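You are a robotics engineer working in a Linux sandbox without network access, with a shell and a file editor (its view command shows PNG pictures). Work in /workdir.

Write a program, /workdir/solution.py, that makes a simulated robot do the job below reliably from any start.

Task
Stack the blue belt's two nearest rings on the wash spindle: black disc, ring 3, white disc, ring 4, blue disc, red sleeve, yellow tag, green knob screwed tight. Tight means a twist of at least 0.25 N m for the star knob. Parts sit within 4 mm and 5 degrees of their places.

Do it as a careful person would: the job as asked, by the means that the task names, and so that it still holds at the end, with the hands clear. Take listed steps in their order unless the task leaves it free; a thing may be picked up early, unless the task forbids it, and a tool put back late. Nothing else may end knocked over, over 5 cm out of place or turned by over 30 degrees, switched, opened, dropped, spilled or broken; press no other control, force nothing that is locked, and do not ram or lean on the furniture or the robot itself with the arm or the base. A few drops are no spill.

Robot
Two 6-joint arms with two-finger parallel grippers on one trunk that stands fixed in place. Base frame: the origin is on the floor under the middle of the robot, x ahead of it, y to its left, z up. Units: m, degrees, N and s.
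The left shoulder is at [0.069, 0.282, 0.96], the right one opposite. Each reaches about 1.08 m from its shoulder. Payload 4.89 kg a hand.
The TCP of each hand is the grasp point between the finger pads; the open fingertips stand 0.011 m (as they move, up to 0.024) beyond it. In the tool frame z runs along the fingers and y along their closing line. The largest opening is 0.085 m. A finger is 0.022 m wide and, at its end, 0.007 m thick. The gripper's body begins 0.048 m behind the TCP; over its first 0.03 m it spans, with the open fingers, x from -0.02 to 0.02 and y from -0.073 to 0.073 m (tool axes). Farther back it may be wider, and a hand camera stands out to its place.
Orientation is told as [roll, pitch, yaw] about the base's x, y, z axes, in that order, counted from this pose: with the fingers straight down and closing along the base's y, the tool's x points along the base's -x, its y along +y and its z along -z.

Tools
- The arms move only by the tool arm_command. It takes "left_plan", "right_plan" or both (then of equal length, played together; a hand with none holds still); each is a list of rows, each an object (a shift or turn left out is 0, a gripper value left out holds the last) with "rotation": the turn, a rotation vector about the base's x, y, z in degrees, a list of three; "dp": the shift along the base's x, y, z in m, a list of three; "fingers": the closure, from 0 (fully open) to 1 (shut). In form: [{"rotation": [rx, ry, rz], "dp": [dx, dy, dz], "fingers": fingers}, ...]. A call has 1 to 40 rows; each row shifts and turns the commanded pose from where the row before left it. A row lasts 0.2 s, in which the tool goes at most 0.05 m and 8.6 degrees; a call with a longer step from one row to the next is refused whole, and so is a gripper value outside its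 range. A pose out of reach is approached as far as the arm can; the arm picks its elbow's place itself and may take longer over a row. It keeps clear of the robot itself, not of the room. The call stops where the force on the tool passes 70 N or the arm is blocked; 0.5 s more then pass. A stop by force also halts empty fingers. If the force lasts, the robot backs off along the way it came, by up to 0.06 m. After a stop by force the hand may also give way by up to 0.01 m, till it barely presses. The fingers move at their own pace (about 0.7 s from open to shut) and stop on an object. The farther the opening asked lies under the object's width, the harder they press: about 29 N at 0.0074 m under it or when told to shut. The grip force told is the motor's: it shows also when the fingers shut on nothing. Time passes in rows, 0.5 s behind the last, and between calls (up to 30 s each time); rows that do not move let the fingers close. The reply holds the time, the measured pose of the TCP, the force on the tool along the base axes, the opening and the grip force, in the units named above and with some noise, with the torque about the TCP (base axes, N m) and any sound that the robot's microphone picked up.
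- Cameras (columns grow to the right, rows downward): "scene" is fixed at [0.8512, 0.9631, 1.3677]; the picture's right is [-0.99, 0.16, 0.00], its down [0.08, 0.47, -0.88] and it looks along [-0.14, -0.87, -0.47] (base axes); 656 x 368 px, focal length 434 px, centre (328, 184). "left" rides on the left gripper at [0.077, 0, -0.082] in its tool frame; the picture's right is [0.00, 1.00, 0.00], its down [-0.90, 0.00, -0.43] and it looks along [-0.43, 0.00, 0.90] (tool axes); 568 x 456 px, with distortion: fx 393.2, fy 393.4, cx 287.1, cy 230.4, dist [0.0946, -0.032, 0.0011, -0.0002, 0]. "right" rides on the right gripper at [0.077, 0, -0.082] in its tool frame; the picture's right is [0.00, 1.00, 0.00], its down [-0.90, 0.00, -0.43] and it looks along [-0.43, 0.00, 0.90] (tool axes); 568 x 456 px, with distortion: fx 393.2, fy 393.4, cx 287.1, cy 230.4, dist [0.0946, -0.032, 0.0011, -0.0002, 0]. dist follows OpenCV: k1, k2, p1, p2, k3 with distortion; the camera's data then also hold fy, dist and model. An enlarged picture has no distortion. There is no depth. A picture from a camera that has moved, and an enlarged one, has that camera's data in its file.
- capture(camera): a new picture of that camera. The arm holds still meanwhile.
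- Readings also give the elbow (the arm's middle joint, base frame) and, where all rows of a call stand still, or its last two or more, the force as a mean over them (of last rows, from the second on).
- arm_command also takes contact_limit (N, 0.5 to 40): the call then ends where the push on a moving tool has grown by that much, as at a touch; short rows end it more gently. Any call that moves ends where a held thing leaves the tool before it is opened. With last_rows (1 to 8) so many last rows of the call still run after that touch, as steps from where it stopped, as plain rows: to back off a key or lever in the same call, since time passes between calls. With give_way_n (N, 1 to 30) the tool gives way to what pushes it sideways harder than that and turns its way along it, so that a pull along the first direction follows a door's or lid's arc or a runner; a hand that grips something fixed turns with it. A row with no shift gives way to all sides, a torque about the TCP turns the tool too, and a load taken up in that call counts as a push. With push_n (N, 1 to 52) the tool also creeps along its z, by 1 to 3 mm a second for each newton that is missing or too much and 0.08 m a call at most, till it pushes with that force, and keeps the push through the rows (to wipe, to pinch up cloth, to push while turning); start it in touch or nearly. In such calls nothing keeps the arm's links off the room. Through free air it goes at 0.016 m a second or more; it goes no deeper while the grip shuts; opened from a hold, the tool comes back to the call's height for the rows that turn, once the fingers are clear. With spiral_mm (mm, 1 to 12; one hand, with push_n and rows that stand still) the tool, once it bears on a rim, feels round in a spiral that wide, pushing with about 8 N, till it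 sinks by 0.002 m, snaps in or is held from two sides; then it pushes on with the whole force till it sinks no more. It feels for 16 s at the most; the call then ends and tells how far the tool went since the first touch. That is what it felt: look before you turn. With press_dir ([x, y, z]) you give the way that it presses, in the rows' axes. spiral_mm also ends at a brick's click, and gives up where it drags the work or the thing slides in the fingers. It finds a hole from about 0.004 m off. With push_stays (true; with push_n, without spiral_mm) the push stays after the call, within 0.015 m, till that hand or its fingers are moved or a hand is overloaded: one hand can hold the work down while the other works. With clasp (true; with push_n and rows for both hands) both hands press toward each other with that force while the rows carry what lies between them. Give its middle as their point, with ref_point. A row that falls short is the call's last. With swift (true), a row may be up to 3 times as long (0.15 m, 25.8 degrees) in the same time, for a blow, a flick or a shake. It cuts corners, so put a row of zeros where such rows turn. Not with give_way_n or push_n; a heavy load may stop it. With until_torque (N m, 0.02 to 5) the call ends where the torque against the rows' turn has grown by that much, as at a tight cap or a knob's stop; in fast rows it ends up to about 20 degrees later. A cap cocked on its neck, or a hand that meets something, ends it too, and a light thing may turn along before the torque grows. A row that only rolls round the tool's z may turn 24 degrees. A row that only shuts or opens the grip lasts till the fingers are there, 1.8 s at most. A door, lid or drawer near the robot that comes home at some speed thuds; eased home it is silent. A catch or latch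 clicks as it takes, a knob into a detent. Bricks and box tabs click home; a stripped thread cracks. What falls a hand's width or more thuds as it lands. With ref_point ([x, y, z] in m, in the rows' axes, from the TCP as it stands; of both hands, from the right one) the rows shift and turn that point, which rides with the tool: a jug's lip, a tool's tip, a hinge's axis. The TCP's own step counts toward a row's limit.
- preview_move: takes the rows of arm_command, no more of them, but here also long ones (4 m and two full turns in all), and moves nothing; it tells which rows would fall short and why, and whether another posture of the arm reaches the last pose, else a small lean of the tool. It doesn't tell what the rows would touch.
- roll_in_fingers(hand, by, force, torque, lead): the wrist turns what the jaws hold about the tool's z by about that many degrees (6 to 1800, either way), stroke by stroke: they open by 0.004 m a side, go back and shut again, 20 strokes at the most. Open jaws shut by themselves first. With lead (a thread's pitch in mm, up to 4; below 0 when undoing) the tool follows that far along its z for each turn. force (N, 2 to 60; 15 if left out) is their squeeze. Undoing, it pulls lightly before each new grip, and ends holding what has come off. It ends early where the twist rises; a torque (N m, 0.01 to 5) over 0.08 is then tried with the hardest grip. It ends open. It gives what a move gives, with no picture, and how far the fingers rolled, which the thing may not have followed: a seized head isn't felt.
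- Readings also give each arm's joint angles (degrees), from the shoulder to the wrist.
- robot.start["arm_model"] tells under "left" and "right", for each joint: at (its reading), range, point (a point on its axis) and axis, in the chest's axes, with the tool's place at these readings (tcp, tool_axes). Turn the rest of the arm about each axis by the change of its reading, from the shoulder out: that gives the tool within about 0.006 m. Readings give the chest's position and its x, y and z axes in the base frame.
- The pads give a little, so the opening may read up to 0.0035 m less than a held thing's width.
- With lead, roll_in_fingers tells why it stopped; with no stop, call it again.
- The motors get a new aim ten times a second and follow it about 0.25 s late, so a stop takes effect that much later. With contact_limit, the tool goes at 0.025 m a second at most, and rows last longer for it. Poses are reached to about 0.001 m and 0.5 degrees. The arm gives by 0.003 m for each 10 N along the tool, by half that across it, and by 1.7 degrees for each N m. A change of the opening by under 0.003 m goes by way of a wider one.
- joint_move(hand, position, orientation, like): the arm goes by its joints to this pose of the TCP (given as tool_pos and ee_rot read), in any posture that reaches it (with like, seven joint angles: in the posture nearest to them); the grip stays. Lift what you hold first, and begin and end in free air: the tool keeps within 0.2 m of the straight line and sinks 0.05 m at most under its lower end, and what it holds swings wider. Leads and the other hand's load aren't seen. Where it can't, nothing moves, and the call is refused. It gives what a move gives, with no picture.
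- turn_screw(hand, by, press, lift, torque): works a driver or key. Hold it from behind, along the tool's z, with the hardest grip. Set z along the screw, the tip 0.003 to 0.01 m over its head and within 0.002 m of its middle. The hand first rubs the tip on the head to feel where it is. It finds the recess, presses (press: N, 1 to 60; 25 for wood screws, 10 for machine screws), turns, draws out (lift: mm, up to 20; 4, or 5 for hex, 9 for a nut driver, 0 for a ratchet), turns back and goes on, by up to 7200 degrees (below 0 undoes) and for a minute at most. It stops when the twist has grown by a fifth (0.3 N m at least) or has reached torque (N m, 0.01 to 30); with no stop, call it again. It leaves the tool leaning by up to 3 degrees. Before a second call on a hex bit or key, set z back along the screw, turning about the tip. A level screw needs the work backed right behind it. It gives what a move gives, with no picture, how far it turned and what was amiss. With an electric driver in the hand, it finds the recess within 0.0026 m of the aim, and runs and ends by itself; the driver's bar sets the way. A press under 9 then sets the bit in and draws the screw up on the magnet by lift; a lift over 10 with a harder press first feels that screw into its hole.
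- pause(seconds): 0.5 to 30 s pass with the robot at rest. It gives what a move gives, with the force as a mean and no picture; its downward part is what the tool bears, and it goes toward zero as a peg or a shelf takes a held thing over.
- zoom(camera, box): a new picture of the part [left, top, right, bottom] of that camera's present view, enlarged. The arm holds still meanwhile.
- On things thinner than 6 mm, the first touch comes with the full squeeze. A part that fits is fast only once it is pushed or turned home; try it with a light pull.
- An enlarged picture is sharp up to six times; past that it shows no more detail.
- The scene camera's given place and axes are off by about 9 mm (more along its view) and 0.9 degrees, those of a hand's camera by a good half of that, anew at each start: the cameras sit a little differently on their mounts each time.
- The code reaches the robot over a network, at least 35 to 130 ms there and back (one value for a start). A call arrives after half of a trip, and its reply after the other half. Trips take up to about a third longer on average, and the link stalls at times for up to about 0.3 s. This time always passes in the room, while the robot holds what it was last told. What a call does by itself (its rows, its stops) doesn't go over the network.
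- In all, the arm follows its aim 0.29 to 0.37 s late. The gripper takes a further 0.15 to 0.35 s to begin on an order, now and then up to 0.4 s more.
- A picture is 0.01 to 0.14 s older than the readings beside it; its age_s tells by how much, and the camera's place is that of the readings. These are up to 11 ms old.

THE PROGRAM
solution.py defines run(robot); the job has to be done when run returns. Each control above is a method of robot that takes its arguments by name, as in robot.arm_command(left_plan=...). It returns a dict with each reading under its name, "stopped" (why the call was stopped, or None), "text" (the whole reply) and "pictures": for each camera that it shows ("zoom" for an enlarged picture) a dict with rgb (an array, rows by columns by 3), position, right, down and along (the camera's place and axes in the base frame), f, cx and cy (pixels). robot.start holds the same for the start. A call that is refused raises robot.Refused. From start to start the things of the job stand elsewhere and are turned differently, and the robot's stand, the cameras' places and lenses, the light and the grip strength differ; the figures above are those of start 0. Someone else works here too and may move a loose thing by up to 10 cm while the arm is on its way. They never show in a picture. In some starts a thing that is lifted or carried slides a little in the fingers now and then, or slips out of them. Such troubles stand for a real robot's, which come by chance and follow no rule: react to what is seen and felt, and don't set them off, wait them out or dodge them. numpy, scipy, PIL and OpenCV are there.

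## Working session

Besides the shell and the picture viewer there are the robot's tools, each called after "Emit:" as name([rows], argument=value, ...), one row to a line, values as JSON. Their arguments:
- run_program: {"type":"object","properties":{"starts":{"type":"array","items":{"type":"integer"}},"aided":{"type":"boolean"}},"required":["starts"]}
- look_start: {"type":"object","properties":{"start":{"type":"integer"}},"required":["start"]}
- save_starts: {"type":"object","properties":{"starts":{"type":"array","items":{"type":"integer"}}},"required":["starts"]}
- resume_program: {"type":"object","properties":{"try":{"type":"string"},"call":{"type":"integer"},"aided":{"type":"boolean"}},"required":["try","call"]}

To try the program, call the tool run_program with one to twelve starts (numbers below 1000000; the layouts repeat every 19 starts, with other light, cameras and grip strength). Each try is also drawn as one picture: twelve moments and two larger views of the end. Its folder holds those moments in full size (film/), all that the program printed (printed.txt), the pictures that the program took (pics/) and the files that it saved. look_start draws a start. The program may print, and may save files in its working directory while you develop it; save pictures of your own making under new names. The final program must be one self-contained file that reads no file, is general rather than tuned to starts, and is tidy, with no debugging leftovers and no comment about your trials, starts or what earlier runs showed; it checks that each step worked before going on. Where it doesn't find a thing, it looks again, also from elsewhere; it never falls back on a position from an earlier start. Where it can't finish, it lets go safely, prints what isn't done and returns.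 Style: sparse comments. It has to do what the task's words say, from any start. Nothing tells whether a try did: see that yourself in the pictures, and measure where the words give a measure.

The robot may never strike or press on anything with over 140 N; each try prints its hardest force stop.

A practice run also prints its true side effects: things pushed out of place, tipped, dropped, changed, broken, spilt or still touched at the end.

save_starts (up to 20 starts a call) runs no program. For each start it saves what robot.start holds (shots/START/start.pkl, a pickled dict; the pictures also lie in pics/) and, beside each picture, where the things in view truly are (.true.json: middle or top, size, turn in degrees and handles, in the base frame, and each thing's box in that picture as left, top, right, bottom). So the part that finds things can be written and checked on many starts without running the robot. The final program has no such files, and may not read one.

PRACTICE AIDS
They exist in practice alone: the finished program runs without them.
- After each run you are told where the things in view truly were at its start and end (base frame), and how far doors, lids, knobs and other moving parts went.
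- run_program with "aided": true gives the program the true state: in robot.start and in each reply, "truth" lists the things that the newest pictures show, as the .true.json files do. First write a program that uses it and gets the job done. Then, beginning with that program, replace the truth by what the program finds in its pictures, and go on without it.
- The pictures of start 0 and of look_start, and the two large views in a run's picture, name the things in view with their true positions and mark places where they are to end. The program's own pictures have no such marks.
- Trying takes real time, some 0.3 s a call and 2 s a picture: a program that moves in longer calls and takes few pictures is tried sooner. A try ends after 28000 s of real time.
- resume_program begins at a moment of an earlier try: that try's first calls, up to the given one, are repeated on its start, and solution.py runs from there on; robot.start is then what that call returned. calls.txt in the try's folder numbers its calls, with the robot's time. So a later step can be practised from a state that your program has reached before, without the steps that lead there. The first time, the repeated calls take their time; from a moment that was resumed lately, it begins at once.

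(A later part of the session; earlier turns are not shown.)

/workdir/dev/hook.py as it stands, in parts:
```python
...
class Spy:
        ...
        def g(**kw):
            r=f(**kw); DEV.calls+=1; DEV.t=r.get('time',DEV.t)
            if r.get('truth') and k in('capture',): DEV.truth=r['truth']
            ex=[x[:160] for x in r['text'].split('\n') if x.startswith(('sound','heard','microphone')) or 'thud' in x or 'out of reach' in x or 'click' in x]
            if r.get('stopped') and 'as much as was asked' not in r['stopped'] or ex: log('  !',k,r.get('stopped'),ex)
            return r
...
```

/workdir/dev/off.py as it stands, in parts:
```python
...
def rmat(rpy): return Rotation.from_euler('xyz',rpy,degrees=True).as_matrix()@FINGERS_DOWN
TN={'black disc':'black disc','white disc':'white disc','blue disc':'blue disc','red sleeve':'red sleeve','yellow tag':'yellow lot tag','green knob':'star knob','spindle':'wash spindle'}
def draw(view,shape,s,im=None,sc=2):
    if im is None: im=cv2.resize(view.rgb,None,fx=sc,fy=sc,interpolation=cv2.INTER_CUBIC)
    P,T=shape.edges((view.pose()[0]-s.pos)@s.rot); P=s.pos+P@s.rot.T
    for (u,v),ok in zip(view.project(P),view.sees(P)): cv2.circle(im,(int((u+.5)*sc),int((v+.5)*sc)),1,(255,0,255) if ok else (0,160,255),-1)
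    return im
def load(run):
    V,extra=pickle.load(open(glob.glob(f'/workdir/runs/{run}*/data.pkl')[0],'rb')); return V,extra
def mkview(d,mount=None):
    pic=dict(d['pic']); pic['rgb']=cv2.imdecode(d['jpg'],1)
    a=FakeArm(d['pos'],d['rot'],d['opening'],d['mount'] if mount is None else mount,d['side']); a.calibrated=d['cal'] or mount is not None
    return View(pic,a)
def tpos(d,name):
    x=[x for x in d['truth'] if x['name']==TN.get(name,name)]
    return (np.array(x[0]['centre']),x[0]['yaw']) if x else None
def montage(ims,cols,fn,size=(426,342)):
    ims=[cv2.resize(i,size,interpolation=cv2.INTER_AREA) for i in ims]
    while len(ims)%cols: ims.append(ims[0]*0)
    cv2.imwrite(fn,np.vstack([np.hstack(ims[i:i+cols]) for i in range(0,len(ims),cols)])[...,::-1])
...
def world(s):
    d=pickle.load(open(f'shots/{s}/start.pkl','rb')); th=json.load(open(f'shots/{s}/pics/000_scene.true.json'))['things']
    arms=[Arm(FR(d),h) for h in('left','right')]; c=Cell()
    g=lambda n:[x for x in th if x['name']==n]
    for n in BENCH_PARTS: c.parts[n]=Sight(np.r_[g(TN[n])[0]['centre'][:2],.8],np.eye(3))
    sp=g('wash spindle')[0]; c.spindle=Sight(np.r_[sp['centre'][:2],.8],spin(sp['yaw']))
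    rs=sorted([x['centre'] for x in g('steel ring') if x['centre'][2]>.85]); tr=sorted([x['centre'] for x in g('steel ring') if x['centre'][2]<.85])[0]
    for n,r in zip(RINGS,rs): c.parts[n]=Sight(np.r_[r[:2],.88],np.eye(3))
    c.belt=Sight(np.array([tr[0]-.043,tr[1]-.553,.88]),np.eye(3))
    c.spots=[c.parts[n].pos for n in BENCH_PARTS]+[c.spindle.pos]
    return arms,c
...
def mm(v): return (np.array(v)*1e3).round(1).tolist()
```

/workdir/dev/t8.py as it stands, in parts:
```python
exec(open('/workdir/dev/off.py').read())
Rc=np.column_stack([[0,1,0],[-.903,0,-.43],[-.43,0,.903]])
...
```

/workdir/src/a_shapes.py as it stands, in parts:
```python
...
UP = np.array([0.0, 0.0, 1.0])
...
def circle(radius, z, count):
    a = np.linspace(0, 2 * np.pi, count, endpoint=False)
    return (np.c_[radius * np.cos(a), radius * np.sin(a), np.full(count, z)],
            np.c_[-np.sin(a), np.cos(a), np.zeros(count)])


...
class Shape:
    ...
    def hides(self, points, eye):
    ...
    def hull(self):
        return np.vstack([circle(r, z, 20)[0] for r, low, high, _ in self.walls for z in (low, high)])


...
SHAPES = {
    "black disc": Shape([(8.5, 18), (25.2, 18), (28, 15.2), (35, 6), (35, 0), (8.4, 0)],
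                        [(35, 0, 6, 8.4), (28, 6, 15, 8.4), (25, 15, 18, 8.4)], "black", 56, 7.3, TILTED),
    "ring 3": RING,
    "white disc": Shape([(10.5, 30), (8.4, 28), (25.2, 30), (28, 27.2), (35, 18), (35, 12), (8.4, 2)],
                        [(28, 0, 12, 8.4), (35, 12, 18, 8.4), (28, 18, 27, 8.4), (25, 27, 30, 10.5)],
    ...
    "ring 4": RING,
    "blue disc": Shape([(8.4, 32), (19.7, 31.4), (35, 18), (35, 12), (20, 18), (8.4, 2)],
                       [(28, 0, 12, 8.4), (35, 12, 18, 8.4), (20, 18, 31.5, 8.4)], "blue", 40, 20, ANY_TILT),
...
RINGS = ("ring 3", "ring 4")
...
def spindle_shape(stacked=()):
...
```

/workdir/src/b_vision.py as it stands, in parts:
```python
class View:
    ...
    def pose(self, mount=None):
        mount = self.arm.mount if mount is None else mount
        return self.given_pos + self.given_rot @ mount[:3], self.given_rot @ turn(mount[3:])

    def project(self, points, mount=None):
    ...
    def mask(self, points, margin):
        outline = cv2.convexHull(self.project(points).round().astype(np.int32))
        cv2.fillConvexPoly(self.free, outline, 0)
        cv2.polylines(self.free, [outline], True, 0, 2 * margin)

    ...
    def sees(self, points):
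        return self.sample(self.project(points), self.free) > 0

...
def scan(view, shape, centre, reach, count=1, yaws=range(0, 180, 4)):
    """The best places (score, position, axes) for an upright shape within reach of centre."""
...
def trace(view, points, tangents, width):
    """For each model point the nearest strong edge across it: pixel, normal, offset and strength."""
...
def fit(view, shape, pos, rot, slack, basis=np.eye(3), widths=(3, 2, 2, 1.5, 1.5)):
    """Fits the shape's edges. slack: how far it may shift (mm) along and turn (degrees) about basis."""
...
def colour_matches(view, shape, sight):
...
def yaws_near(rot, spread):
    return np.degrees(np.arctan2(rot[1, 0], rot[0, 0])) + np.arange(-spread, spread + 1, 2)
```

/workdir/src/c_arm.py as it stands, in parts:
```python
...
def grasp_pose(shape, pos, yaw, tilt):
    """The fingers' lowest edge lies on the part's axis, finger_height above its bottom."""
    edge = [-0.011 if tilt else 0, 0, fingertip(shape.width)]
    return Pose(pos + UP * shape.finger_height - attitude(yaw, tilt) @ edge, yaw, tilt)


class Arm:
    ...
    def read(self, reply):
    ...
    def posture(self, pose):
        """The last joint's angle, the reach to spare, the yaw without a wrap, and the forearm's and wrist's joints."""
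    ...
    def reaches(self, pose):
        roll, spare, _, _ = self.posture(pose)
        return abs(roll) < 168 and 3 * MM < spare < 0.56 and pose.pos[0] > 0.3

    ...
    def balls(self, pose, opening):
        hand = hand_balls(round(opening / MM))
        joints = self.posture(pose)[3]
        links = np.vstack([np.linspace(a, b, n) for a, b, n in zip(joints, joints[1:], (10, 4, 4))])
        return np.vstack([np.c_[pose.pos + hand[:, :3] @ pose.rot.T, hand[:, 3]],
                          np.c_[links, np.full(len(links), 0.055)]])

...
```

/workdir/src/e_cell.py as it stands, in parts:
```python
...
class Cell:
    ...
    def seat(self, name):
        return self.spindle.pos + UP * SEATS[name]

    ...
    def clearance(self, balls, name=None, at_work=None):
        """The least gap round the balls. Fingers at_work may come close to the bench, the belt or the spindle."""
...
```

View /workdir/runs/011_start0/film.png

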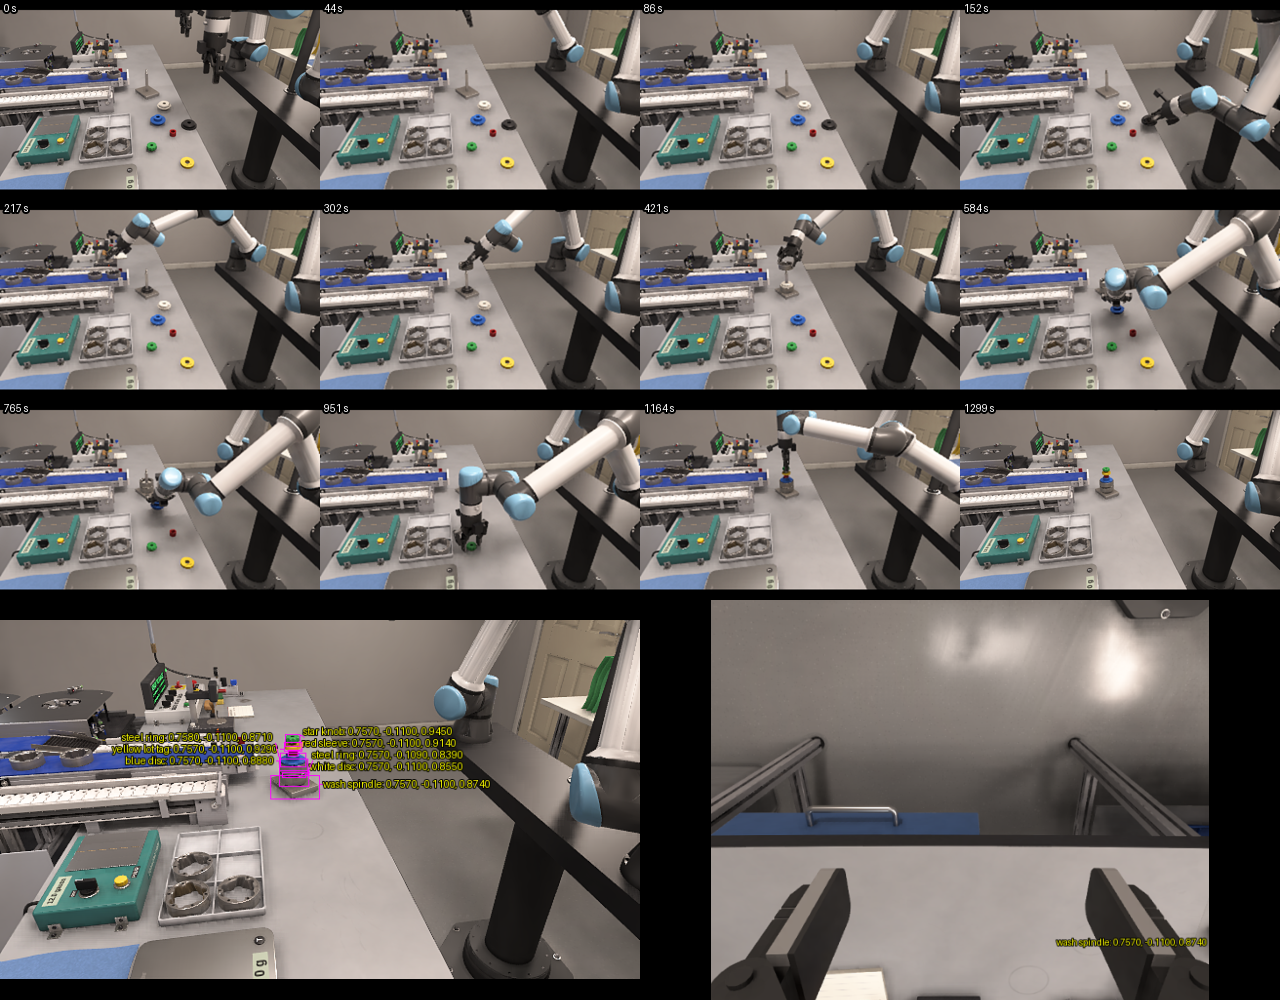

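```bash
cd /workdir; cat > dev/t9.py <<'E'
exec(open('/workdir/dev/off.py').read())
V,e=load('011_start0'); names=list(SHAPES); ims=[]
for d in V:
    if d['call'] in (113,446,474,139):
        n=d['tag'][6:]; v=mkview(d); sh=spindle_shape(tuple(names[:names.index(n)]))
        P,R=e['spindle']; tp=[np.array(x['centre']) for x in d['truth'] if x['name']==TN.get(n,'steel ring')]; tp=min(tp,key=lambda p:np.linalg.norm(p-d['pos']))-UP*SHAPES[n].height/2
        v.mask(tp+SHAPES[n].hull(),3)
        sc=scan(v,sh,P,.012,1,yaws_near(R,6)); g=fit(v,sh,sc[0][1],sc[0][2],(5,5,.3,0,0,3)); g2=fit(v,sh,P,R,(5,5,.3,0,0,3)); print(d['call'],n,sc[0][0],mm(sc[0][1]-P),g.support,g2.support)
        ims.append(draw(v,sh,g2,sc=1))
    if 205<d['call']<262 and 'blue' in d['tag']: print(d['call'],d['tag'],d['pos'].round(3),[(x['centre'],x['tilt']) for x in d['truth'] if x['name']=='blue disc'])
for d in V:
    if d['call'] in (211,213,214,247,248,249,250) and 'take' in d['tag']:
        v=mkview(d); P=tpos(d,'blue disc')[0]-UP*.016; sh=SHAPES['blue disc']; sc=scan(v,sh,P,.008); g=fit(v,sh,sc[0][1],sc[0][2],(5,5,.3,0,0,0)); print(d['call'],sc[0][0],mm(sc[0][1]-P),g.support,colour_matches(v,sh,g)); ims.append(draw(v,sh,g,sc=1))
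montage(ims[:8],4,'/tmp/g8.png')
E
python3 dev/t9.py
```

```text
113 ring 3 0.27370449900627136 [3.4, -3.4, 0.0] 0.2917933130699088 0.6698113207547169
139 ring 3 0.2796105742454529 [2.5, -1.7, 0.0] 0.6291793313069909 0.6393939393939394
210 take blue disc [0.736 0.175 1.003] [([0.738, 0.184, 0.816], 0)]
212 take blue disc [0.734 0.18  0.867] [([0.72, 0.09, 0.816], 0)]
218 recover blue disc [ 0.739 -0.114  1.094] [([0.72, 0.09, 0.816], 0)]
221 recover blue disc [0.7   0.099 1.094] [([0.72, 0.09, 0.816], 0)]
224 take blue disc [0.721 0.097 1.002] [([0.72, 0.09, 0.816], 0)]
226 take blue disc [0.721 0.096 0.871] [([0.72, 0.09, 0.816], 0)]
238 recover blue disc [ 0.738 -0.116  1.094] [([0.727, 0.092, 0.816], 0)]
241 recover blue disc [0.706 0.098 1.094] [([0.727, 0.092, 0.816], 0)]
244 take blue disc [0.729 0.101 1.005] [([0.727, 0.092, 0.816], 0)]
246 take blue disc [0.729 0.099 0.872] [([0.727, 0.092, 0.816], 0)]
253 recover blue disc [ 0.738 -0.115  1.093] [([0.727, 0.092, 0.816], 0)]
256 recover blue disc [0.708 0.098 1.092] [([0.727, 0.092, 0.816], 0)]
259 take blue disc [0.729 0.1   1.003] [([0.727, 0.092, 0.816], 0)]
261 take blue disc [0.73  0.1   0.868] [([0.727, 0.092, 0.816], 0)]
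446 green knob 0.3181299567222595 [-5.4, 9.4, 0.0] 0.10887096774193548 0.5560975609756098
474 green knob 0.3386197090148926 [-4.0, 7.4, 0.0] 0.12608695652173912 0.5384615384615384
```

View /tmp/g8.png

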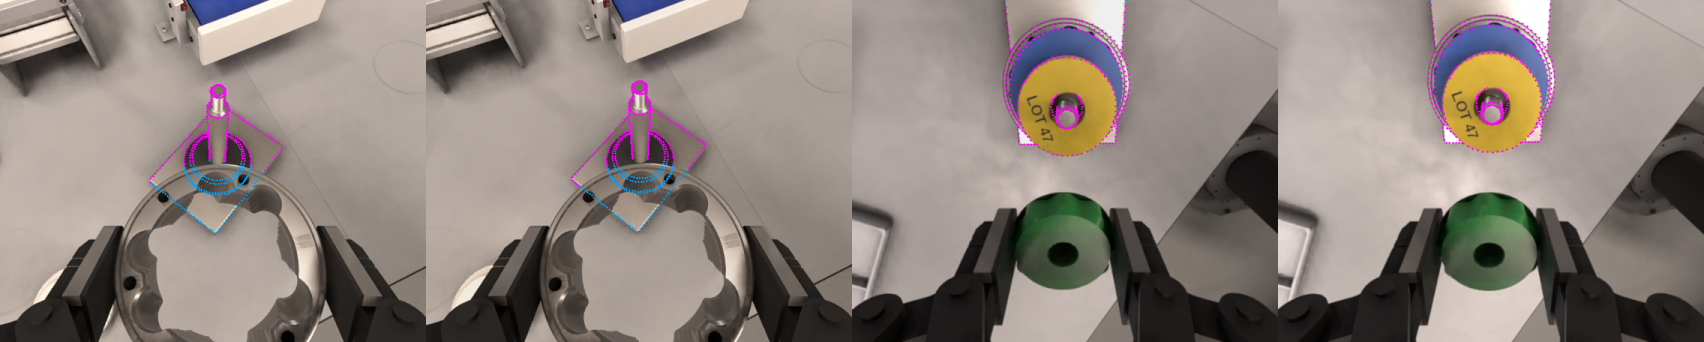

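```bash
cd /workdir; cat > dev/t9.py <<'E'
exec(open('/workdir/dev/off.py').read())
V,e=load('011_start0'); names=list(SHAPES); ims=[]
for d in V:
    if d['call'] in (226,246,261):
        v=mkview(d); P=tpos(d,'blue disc')[0]-UP*.0166; sh=SHAPES['blue disc']; sc=scan(v,sh,P,.008); g=fit(v,sh,sc[0][1],sc[0][2],(5,5,.3,0,0,0)); print(d['call'],sc[0][0],mm(sc[0][1]-P),g.support,mm(g.pos-P),colour_matches(v,sh,g)); ims.append(draw(v,sh,g,sc=1))
    if d['tag'].startswith('hover') and d['call'] in (70,167,270,398,426): ims.append(mkview(d).rgb[228:,142:426])
montage(ims[:8],4,'/tmp/g8.png')
E
python3 dev/t9.py
```

```text
226 0.5830334 [0.0, 0.6, 0.0] 0.4919786096256685 [-0.5, 0.7, 0.0] True
246 0.6059607 [0.0, 0.6, 0.0] 0.4808743169398907 [-0.3, 0.5, 0.0] True
261 0.5896695 [0.0, 0.6, 0.0] 0.5454545454545454 [-0.1, 0.7, -0.1] True
```

View /tmp/g8.png

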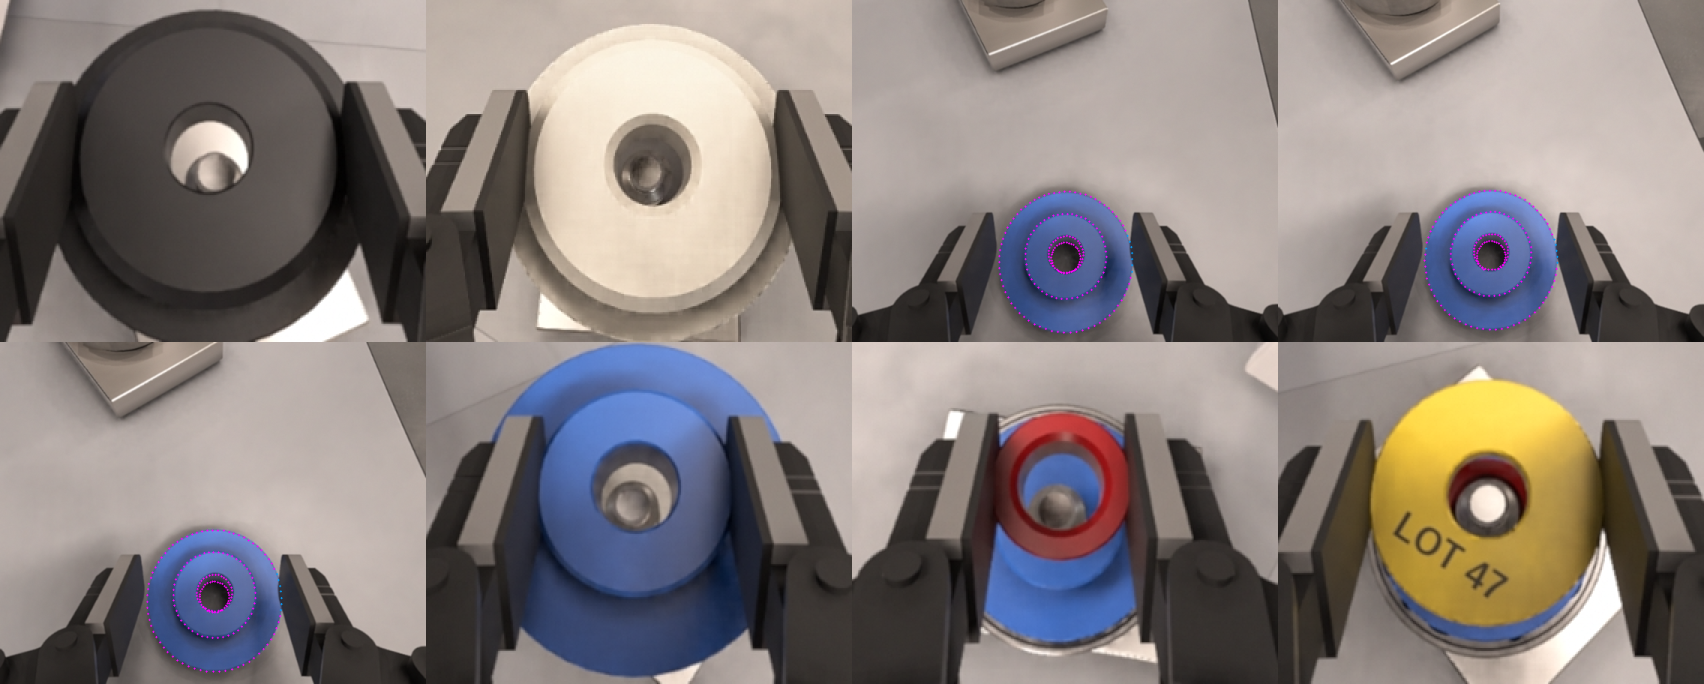

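```bash
cd /workdir; cat > dev/rims.py <<'E'
exec(open('/workdir/dev/off.py').read())
from collections import defaultdict
TN.update({'ring 3':'steel ring','ring 4':'steel ring'})
S=defaultdict(list); Z=defaultdict(list)
for run in sys.argv[1:]:
  V,e=load(run)
  for d in V:
    if not d['cal'] or d['tag'][:4] not in('take','stag','hove'): continue
    n=d['tag'].split(' ',1)[1]; sh=SHAPES[n]; v=mkview(d)
    xs=[np.array(x['centre']) for x in d['truth'] if x['name']==TN[n]]
    if not xs: continue
    P=min(xs,key=lambda p:np.linalg.norm(p-d['pos']))-UP*sh.height/2
    g=fit(v,sh,P,np.eye(3),(3,3,3,0,0,0),widths=(6,4,3,2,2,1.5))
    if g.support<.35: continue
    eye=v.pose()[0]-g.pos; key='ring' if n in RINGS else n; Z[key].append((round(np.linalg.norm(eye),2),round((g.pos-P)[2]*1e3,1),round(g.support,2)))
    for r,z in sh.rims:
        p,t=circle(r,z,100); ok=~sh.hides(p,eye)&v.sees(g.pos+p)
        if ok.sum()<15: continue
        pix,nor,off,st=trace(v,g.pos+p[ok],t[ok],3); out=((v.project(g.pos+p[ok]*[1.01,1.01,1])-pix)*nor).sum(1)/(.01*r*1e3)
        good=st>.012; dr=off/out
        S[key,round(r*1e3,1),round(z*1e3,1)].append((ok.mean(),np.median(dr[good]) if good.sum()>5 else np.nan,(good&(abs(dr)<.35)).mean()))
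for k,v in S.items(): v=np.array(v); print(k,len(v),'vis %.2f dr %.2f (%.2f) borne %.2f'%(v[:,0].mean(),np.nanmedian(v[:,1]),np.nanstd(v[:,1]),v[:,2].mean()))
for k,v in Z.items(): print(k,[tuple(map(float,x)) for x in sorted(v)][::max(1,len(v)//6)])
E
python3 dev/rims.py 011_start0
```

```text
('black disc', np.float64(8.5), np.float64(18.0)) 4 vis 1.00 dr 0.19 (0.31) borne 0.51
('black disc', np.float64(25.2), np.float64(18.0)) 4 vis 0.96 dr 0.00 (0.01) borne 1.00
('black disc', np.float64(28.0), np.float64(15.2)) 4 vis 0.90 dr 0.09 (0.03) borne 0.85
('black disc', np.float64(35.0), np.float64(6.0)) 4 vis 0.79 dr -0.25 (0.08) borne 0.71
('black disc', np.float64(35.0), np.float64(0.0)) 1 vis 0.40 dr 0.16 (0.00) borne 0.88
('black disc', np.float64(8.4), np.float64(0.0)) 4 vis 0.68 dr 0.45 (0.06) borne 0.36
('ring', np.float64(40.0), np.float64(25.7)) 11 vis 0.70 dr -0.03 (0.06) borne 0.91
('ring', np.float64(38.0), np.float64(26.0)) 11 vis 0.74 dr 0.03 (0.04) borne 0.88
('white disc', np.float64(10.5), np.float64(30.0)) 4 vis 1.00 dr -0.06 (0.02) borne 0.91
('white disc', np.float64(8.4), np.float64(28.0)) 4 vis 1.00 dr 0.02 (0.10) borne 0.93
('white disc', np.float64(25.2), np.float64(30.0)) 4 vis 0.96 dr 0.00 (0.03) borne 0.76
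('white disc', np.float64(28.0), np.float64(27.2)) 4 vis 0.90 dr 0.13 (0.04) borne 0.84
('white disc', np.float64(35.0), np.float64(18.0)) 4 vis 0.78 dr -0.10 (0.04) borne 0.95
('white disc', np.float64(35.0), np.float64(12.0)) 1 vis 0.34 dr 0.39 (0.00) borne 0.29
('white disc', np.float64(8.4), np.float64(2.0)) 4 vis 0.97 dr 0.08 (0.09) borne 0.63
('blue disc', np.float64(8.4), np.float64(32.0)) 13 vis 1.00 dr 0.14 (0.18) borne 0.54
('blue disc', np.float64(19.7), np.float64(31.4)) 13 vis 0.91 dr -0.50 (0.24) borne 0.32
('blue disc', np.float64(35.0), np.float64(18.0)) 13 vis 0.82 dr -0.01 (0.02) borne 0.95
('blue disc', np.float64(35.0), np.float64(12.0)) 5 vis 0.28 dr 0.52 (0.08) borne 0.27
('blue disc', np.float64(20.0), np.float64(18.0)) 5 vis 0.26 dr -0.47 (0.11) borne 0.38
('blue disc', np.float64(8.4), np.float64(2.0)) 13 vis 0.95 dr 0.11 (0.07) borne 0.77
('red sleeve', np.float64(10.0), np.float64(20.0)) 4 vis 1.00 dr -0.10 (0.02) borne 0.96
('red sleeve', np.float64(8.4), np.float64(18.5)) 4 vis 1.00 dr 0.19 (0.24) borne 0.81
('red sleeve', np.float64(13.9), np.float64(20.0)) 4 vis 0.82 dr 0.03 (0.01) borne 0.99
('red sleeve', np.float64(13.9), np.float64(0.0)) 3 vis 0.24 dr 0.29 (0.08) borne 0.66
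('red sleeve', np.float64(8.4), np.float64(1.5)) 4 vis 0.96 dr 0.14 (0.07) borne 0.69
('yellow tag', np.float64(8.4), np.float64(10.0)) 4 vis 1.00 dr 0.03 (0.05) borne 0.85
('yellow tag', np.float64(23.9), np.float64(10.0)) 4 vis 0.90 dr -0.00 (0.01) borne 0.99
('yellow tag', np.float64(8.4), np.float64(0.0)) 4 vis 1.00 dr 0.21 (0.11) borne 0.64
('green knob', np.float64(5.3), np.float64(22.0)) 10 vis 1.00 dr 0.02 (0.16) borne 0.86
('green knob', np.float64(17.4), np.float64(22.0)) 10 vis 0.92 dr 0.04 (0.07) borne 0.79
('green knob', np.float64(19.8), np.float64(10.0)) 10 vis 0.55 dr -0.03 (0.09) borne 0.84
black disc [(0.14, 0.5, 0.76), (0.14, 0.5, 0.77), (0.17, 0.1, 0.76), (0.31, 0.6, 0.85)]
ring [(0.14, -1.7, 0.96), (0.14, -1.2, 0.95), (0.14, -1.0, 0.95), (0.14, -0.7, 0.91), (0.14, -0.3, 0.78), (0.18, -1.0, 0.88), (0.18, -0.8, 0.85), (0.18, -0.7, 0.83), (0.24, -1.2, 0.94), (0.24, -1.2, 0.95), (0.25, -0.8, 0.96)]
white disc [(0.16, 0.0, 0.82), (0.16, 0.1, 0.83), (0.19, -0.6, 0.83), (0.32, -0.7, 0.86)]
blue disc [(0.15, -1.0, 0.69), (0.15, -0.6, 0.67), (0.18, -0.8, 0.51), (0.18, -0.7, 0.51), (0.31, -0.2, 0.66), (0.31, -0.1, 0.67), (0.32, -0.2, 0.67)]
red sleeve [(0.14, -0.3, 0.86), (0.14, -0.3, 0.87), (0.17, -0.2, 0.8), (0.32, 0.0, 0.9)]
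yellow tag [(0.13, -0.3, 0.86), (0.13, -0.0, 0.77), (0.16, -0.0, 0.84), (0.31, 0.1, 0.96)]
green knob [(0.13, -0.6, 0.81), (0.13, -0.5, 0.84), (0.13, -0.1, 0.66), (0.13, -0.0, 0.7), (0.16, -0.2, 0.87), (0.16, 0.0, 0.86), (0.16, 0.0, 0.87), (0.29, -0.0, 0.88), (0.29, 0.3, 0.88), (0.29, 0.3, 0.9)]
```

```bash
cd /workdir; sed -i 's/\[(8.4, 32), (19.7, 31.4), (35, 18), (35, 12), (20, 18), (8.4, 2)\]/[(8.5, 32), (19.3, 32), (35, 18), (35, 12), (8.5, 2)]/' src/a_shapes.py; cat > dev/t10.py <<'E'
exec(open('/workdir/dev/off.py').read())
arms,c=world(18); c.belt.pos=np.array([.7658,-.3105,.88])
for n in ('black disc','ring 3','white disc'):
  sh=SHAPES[n]
  for place,pos in (('spindle',c.seat(n)),('belt',c.parts[n].pos)):
    if place=='belt' and n!='ring 3': continue
    for a in arms:
      for tilt in (35,40,45,50,55):
        best=[]
        for yaw in range(-180,180,5):
            p=grasp_pose(sh,pos,yaw,tilt)
            if a.reaches(p):
                B=a.balls(p,sh.span); g=c.clearance(B,n,place); i=np.argmin([c.clearance(b[None],n,place) for b in B]) if g>-.01 else 0
                best.append((round(g*1e3,1),yaw,round(a.posture(p)[0]),i,mm((B[i,:3]-p.pos)@p.rot),mm(B[i,:3]-c.belt.pos)))
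        if best and max(best)[0]>-10: print(n,place,a.side,tilt,*max(best))
  del c.parts[n]; c.stacked+=(n,)
E
python3 dev/t10.py
```

```text
black disc spindle left 35 -0.7 165 165 255 [16.0, 67.0, -22.4] [17.9, 75.3, -2.7]
black disc spindle left 40 0.4 165 166 255 [16.0, 67.0, -22.4] [13.7, 76.4, -3.1]
black disc spindle left 45 1.5 165 166 255 [16.0, 67.0, -22.4] [9.6, 77.5, -3.9]
black disc spindle left 50 2.6 165 167 255 [16.0, 67.0, -22.4] [5.5, 78.6, -5.0]
black disc spindle left 55 0.8 170 164 255 [16.0, 67.0, -22.4] [6.9, 76.8, -6.4]
black disc spindle right 35 1.2 160 -151 39 [11.0, -43.5, 15.6] [66.8, 175.0, -36.7]
black disc spindle right 40 2.5 160 -151 39 [11.0, -43.5, 15.6] [65.5, 175.5, -35.4]
black disc spindle right 45 3.9 160 -152 159 [11.0, 51.0, 8.6] [27.0, 88.9, -29.3]
black disc spindle right 50 4.6 160 -154 159 [11.0, 51.0, 8.6] [25.1, 89.6, -28.7]
black disc spindle right 55 5.4 160 -156 159 [11.0, 51.0, 8.6] [23.1, 90.4, -28.3]
ring 3 spindle left 35 -4.9 165 165 243 [5.3, 73.5, -27.0] [9.0, 71.0, -4.9]
ring 3 spindle left 40 -4.1 165 166 243 [5.3, 73.5, -27.0] [5.5, 71.9, -5.9]
ring 3 spindle left 45 -3.4 165 166 159 [11.0, 57.5, 4.0] [31.2, 81.6, -25.1]
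ring 3 spindle left 50 -2.9 165 167 159 [11.0, 57.5, 4.0] [29.4, 82.1, -24.4]
ring 3 spindle left 55 -4.8 170 165 243 [5.3, 73.5, -27.0] [1.4, 71.2, -10.7]
ring 3 spindle right 35 0.1 -90 88 263 [-0.0, -14.0, -85.0] [23.2, 92.4, 39.5]
ring 3 spindle right 40 -3.3 160 -152 159 [11.0, 57.5, 4.0] [28.0, 81.7, -26.0]
ring 3 spindle right 45 -2.7 160 -153 159 [11.0, 57.5, 4.0] [26.2, 82.3, -25.1]
ring 3 spindle right 50 -1.8 155 -149 39 [11.0, -50.0, 11.0] [69.8, 179.5, -28.9]
ring 3 spindle right 55 -0.3 155 -151 39 [11.0, -50.0, 11.0] [68.3, 180.2, -27.9]
ring 3 belt left 55 6.4 125 -167 127 [-11.0, 57.5, -12.5] [1.1, -41.4, 21.6]
ring 3 belt right 35 16.3 40 -32 19 [-3.7, -50.0, 11.0] [88.6, -66.9, 12.8]
ring 3 belt right 40 15.4 50 -38 79 [11.0, 50.0, 11.0] [11.9, -5.3, 22.6]
ring 3 belt right 45 12.9 60 -44 149 [3.7, 57.5, 4.0] [8.4, -0.3, 23.7]
ring 3 belt right 50 11.5 -140 137 129 [-11.0, 57.5, 4.0] [91.9, -74.0, 12.7]
ring 3 belt right 55 9.8 -140 139 168 [-16.0, -63.5, -27.0] [-7.9, 0.3, 25.8]
white disc spindle left 35 7.3 70 -92 161 [-16.0, -37.0, -32.4] [83.6, 158.8, 19.1]
white disc spindle left 40 4.1 70 -91 161 [-16.0, -37.0, -32.4] [84.7, 161.9, 16.0]
white disc spindle left 45 3.2 165 166 159 [11.0, 51.0, 8.6] [31.5, 88.2, 2.7]
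white disc spindle left 50 3.8 165 167 159 [11.0, 51.0, 8.6] [29.5, 88.8, 3.3]
white disc spindle left 55 3.7 170 164 159 [11.0, 51.0, 8.6] [31.8, 88.7, 3.7]
white disc spindle right 35 13.8 60 -38 264 [0.0, 0.0, -64.0] [56.7, 173.3, 54.1]
white disc spindle right 40 10.9 -90 85 262 [-0.0, -14.0, -64.0] [23.2, 94.1, 50.5]
white disc spindle right 45 5.4 -90 83 262 [-0.0, -14.0, -64.0] [23.2, 88.1, 46.2]
white disc spindle right 50 4.6 160 -154 159 [11.0, 51.0, 8.6] [25.1, 89.6, 3.3]
white disc spindle right 55 5.4 160 -156 159 [11.0, 51.0, 8.6] [23.1, 90.4, 3.7]
```

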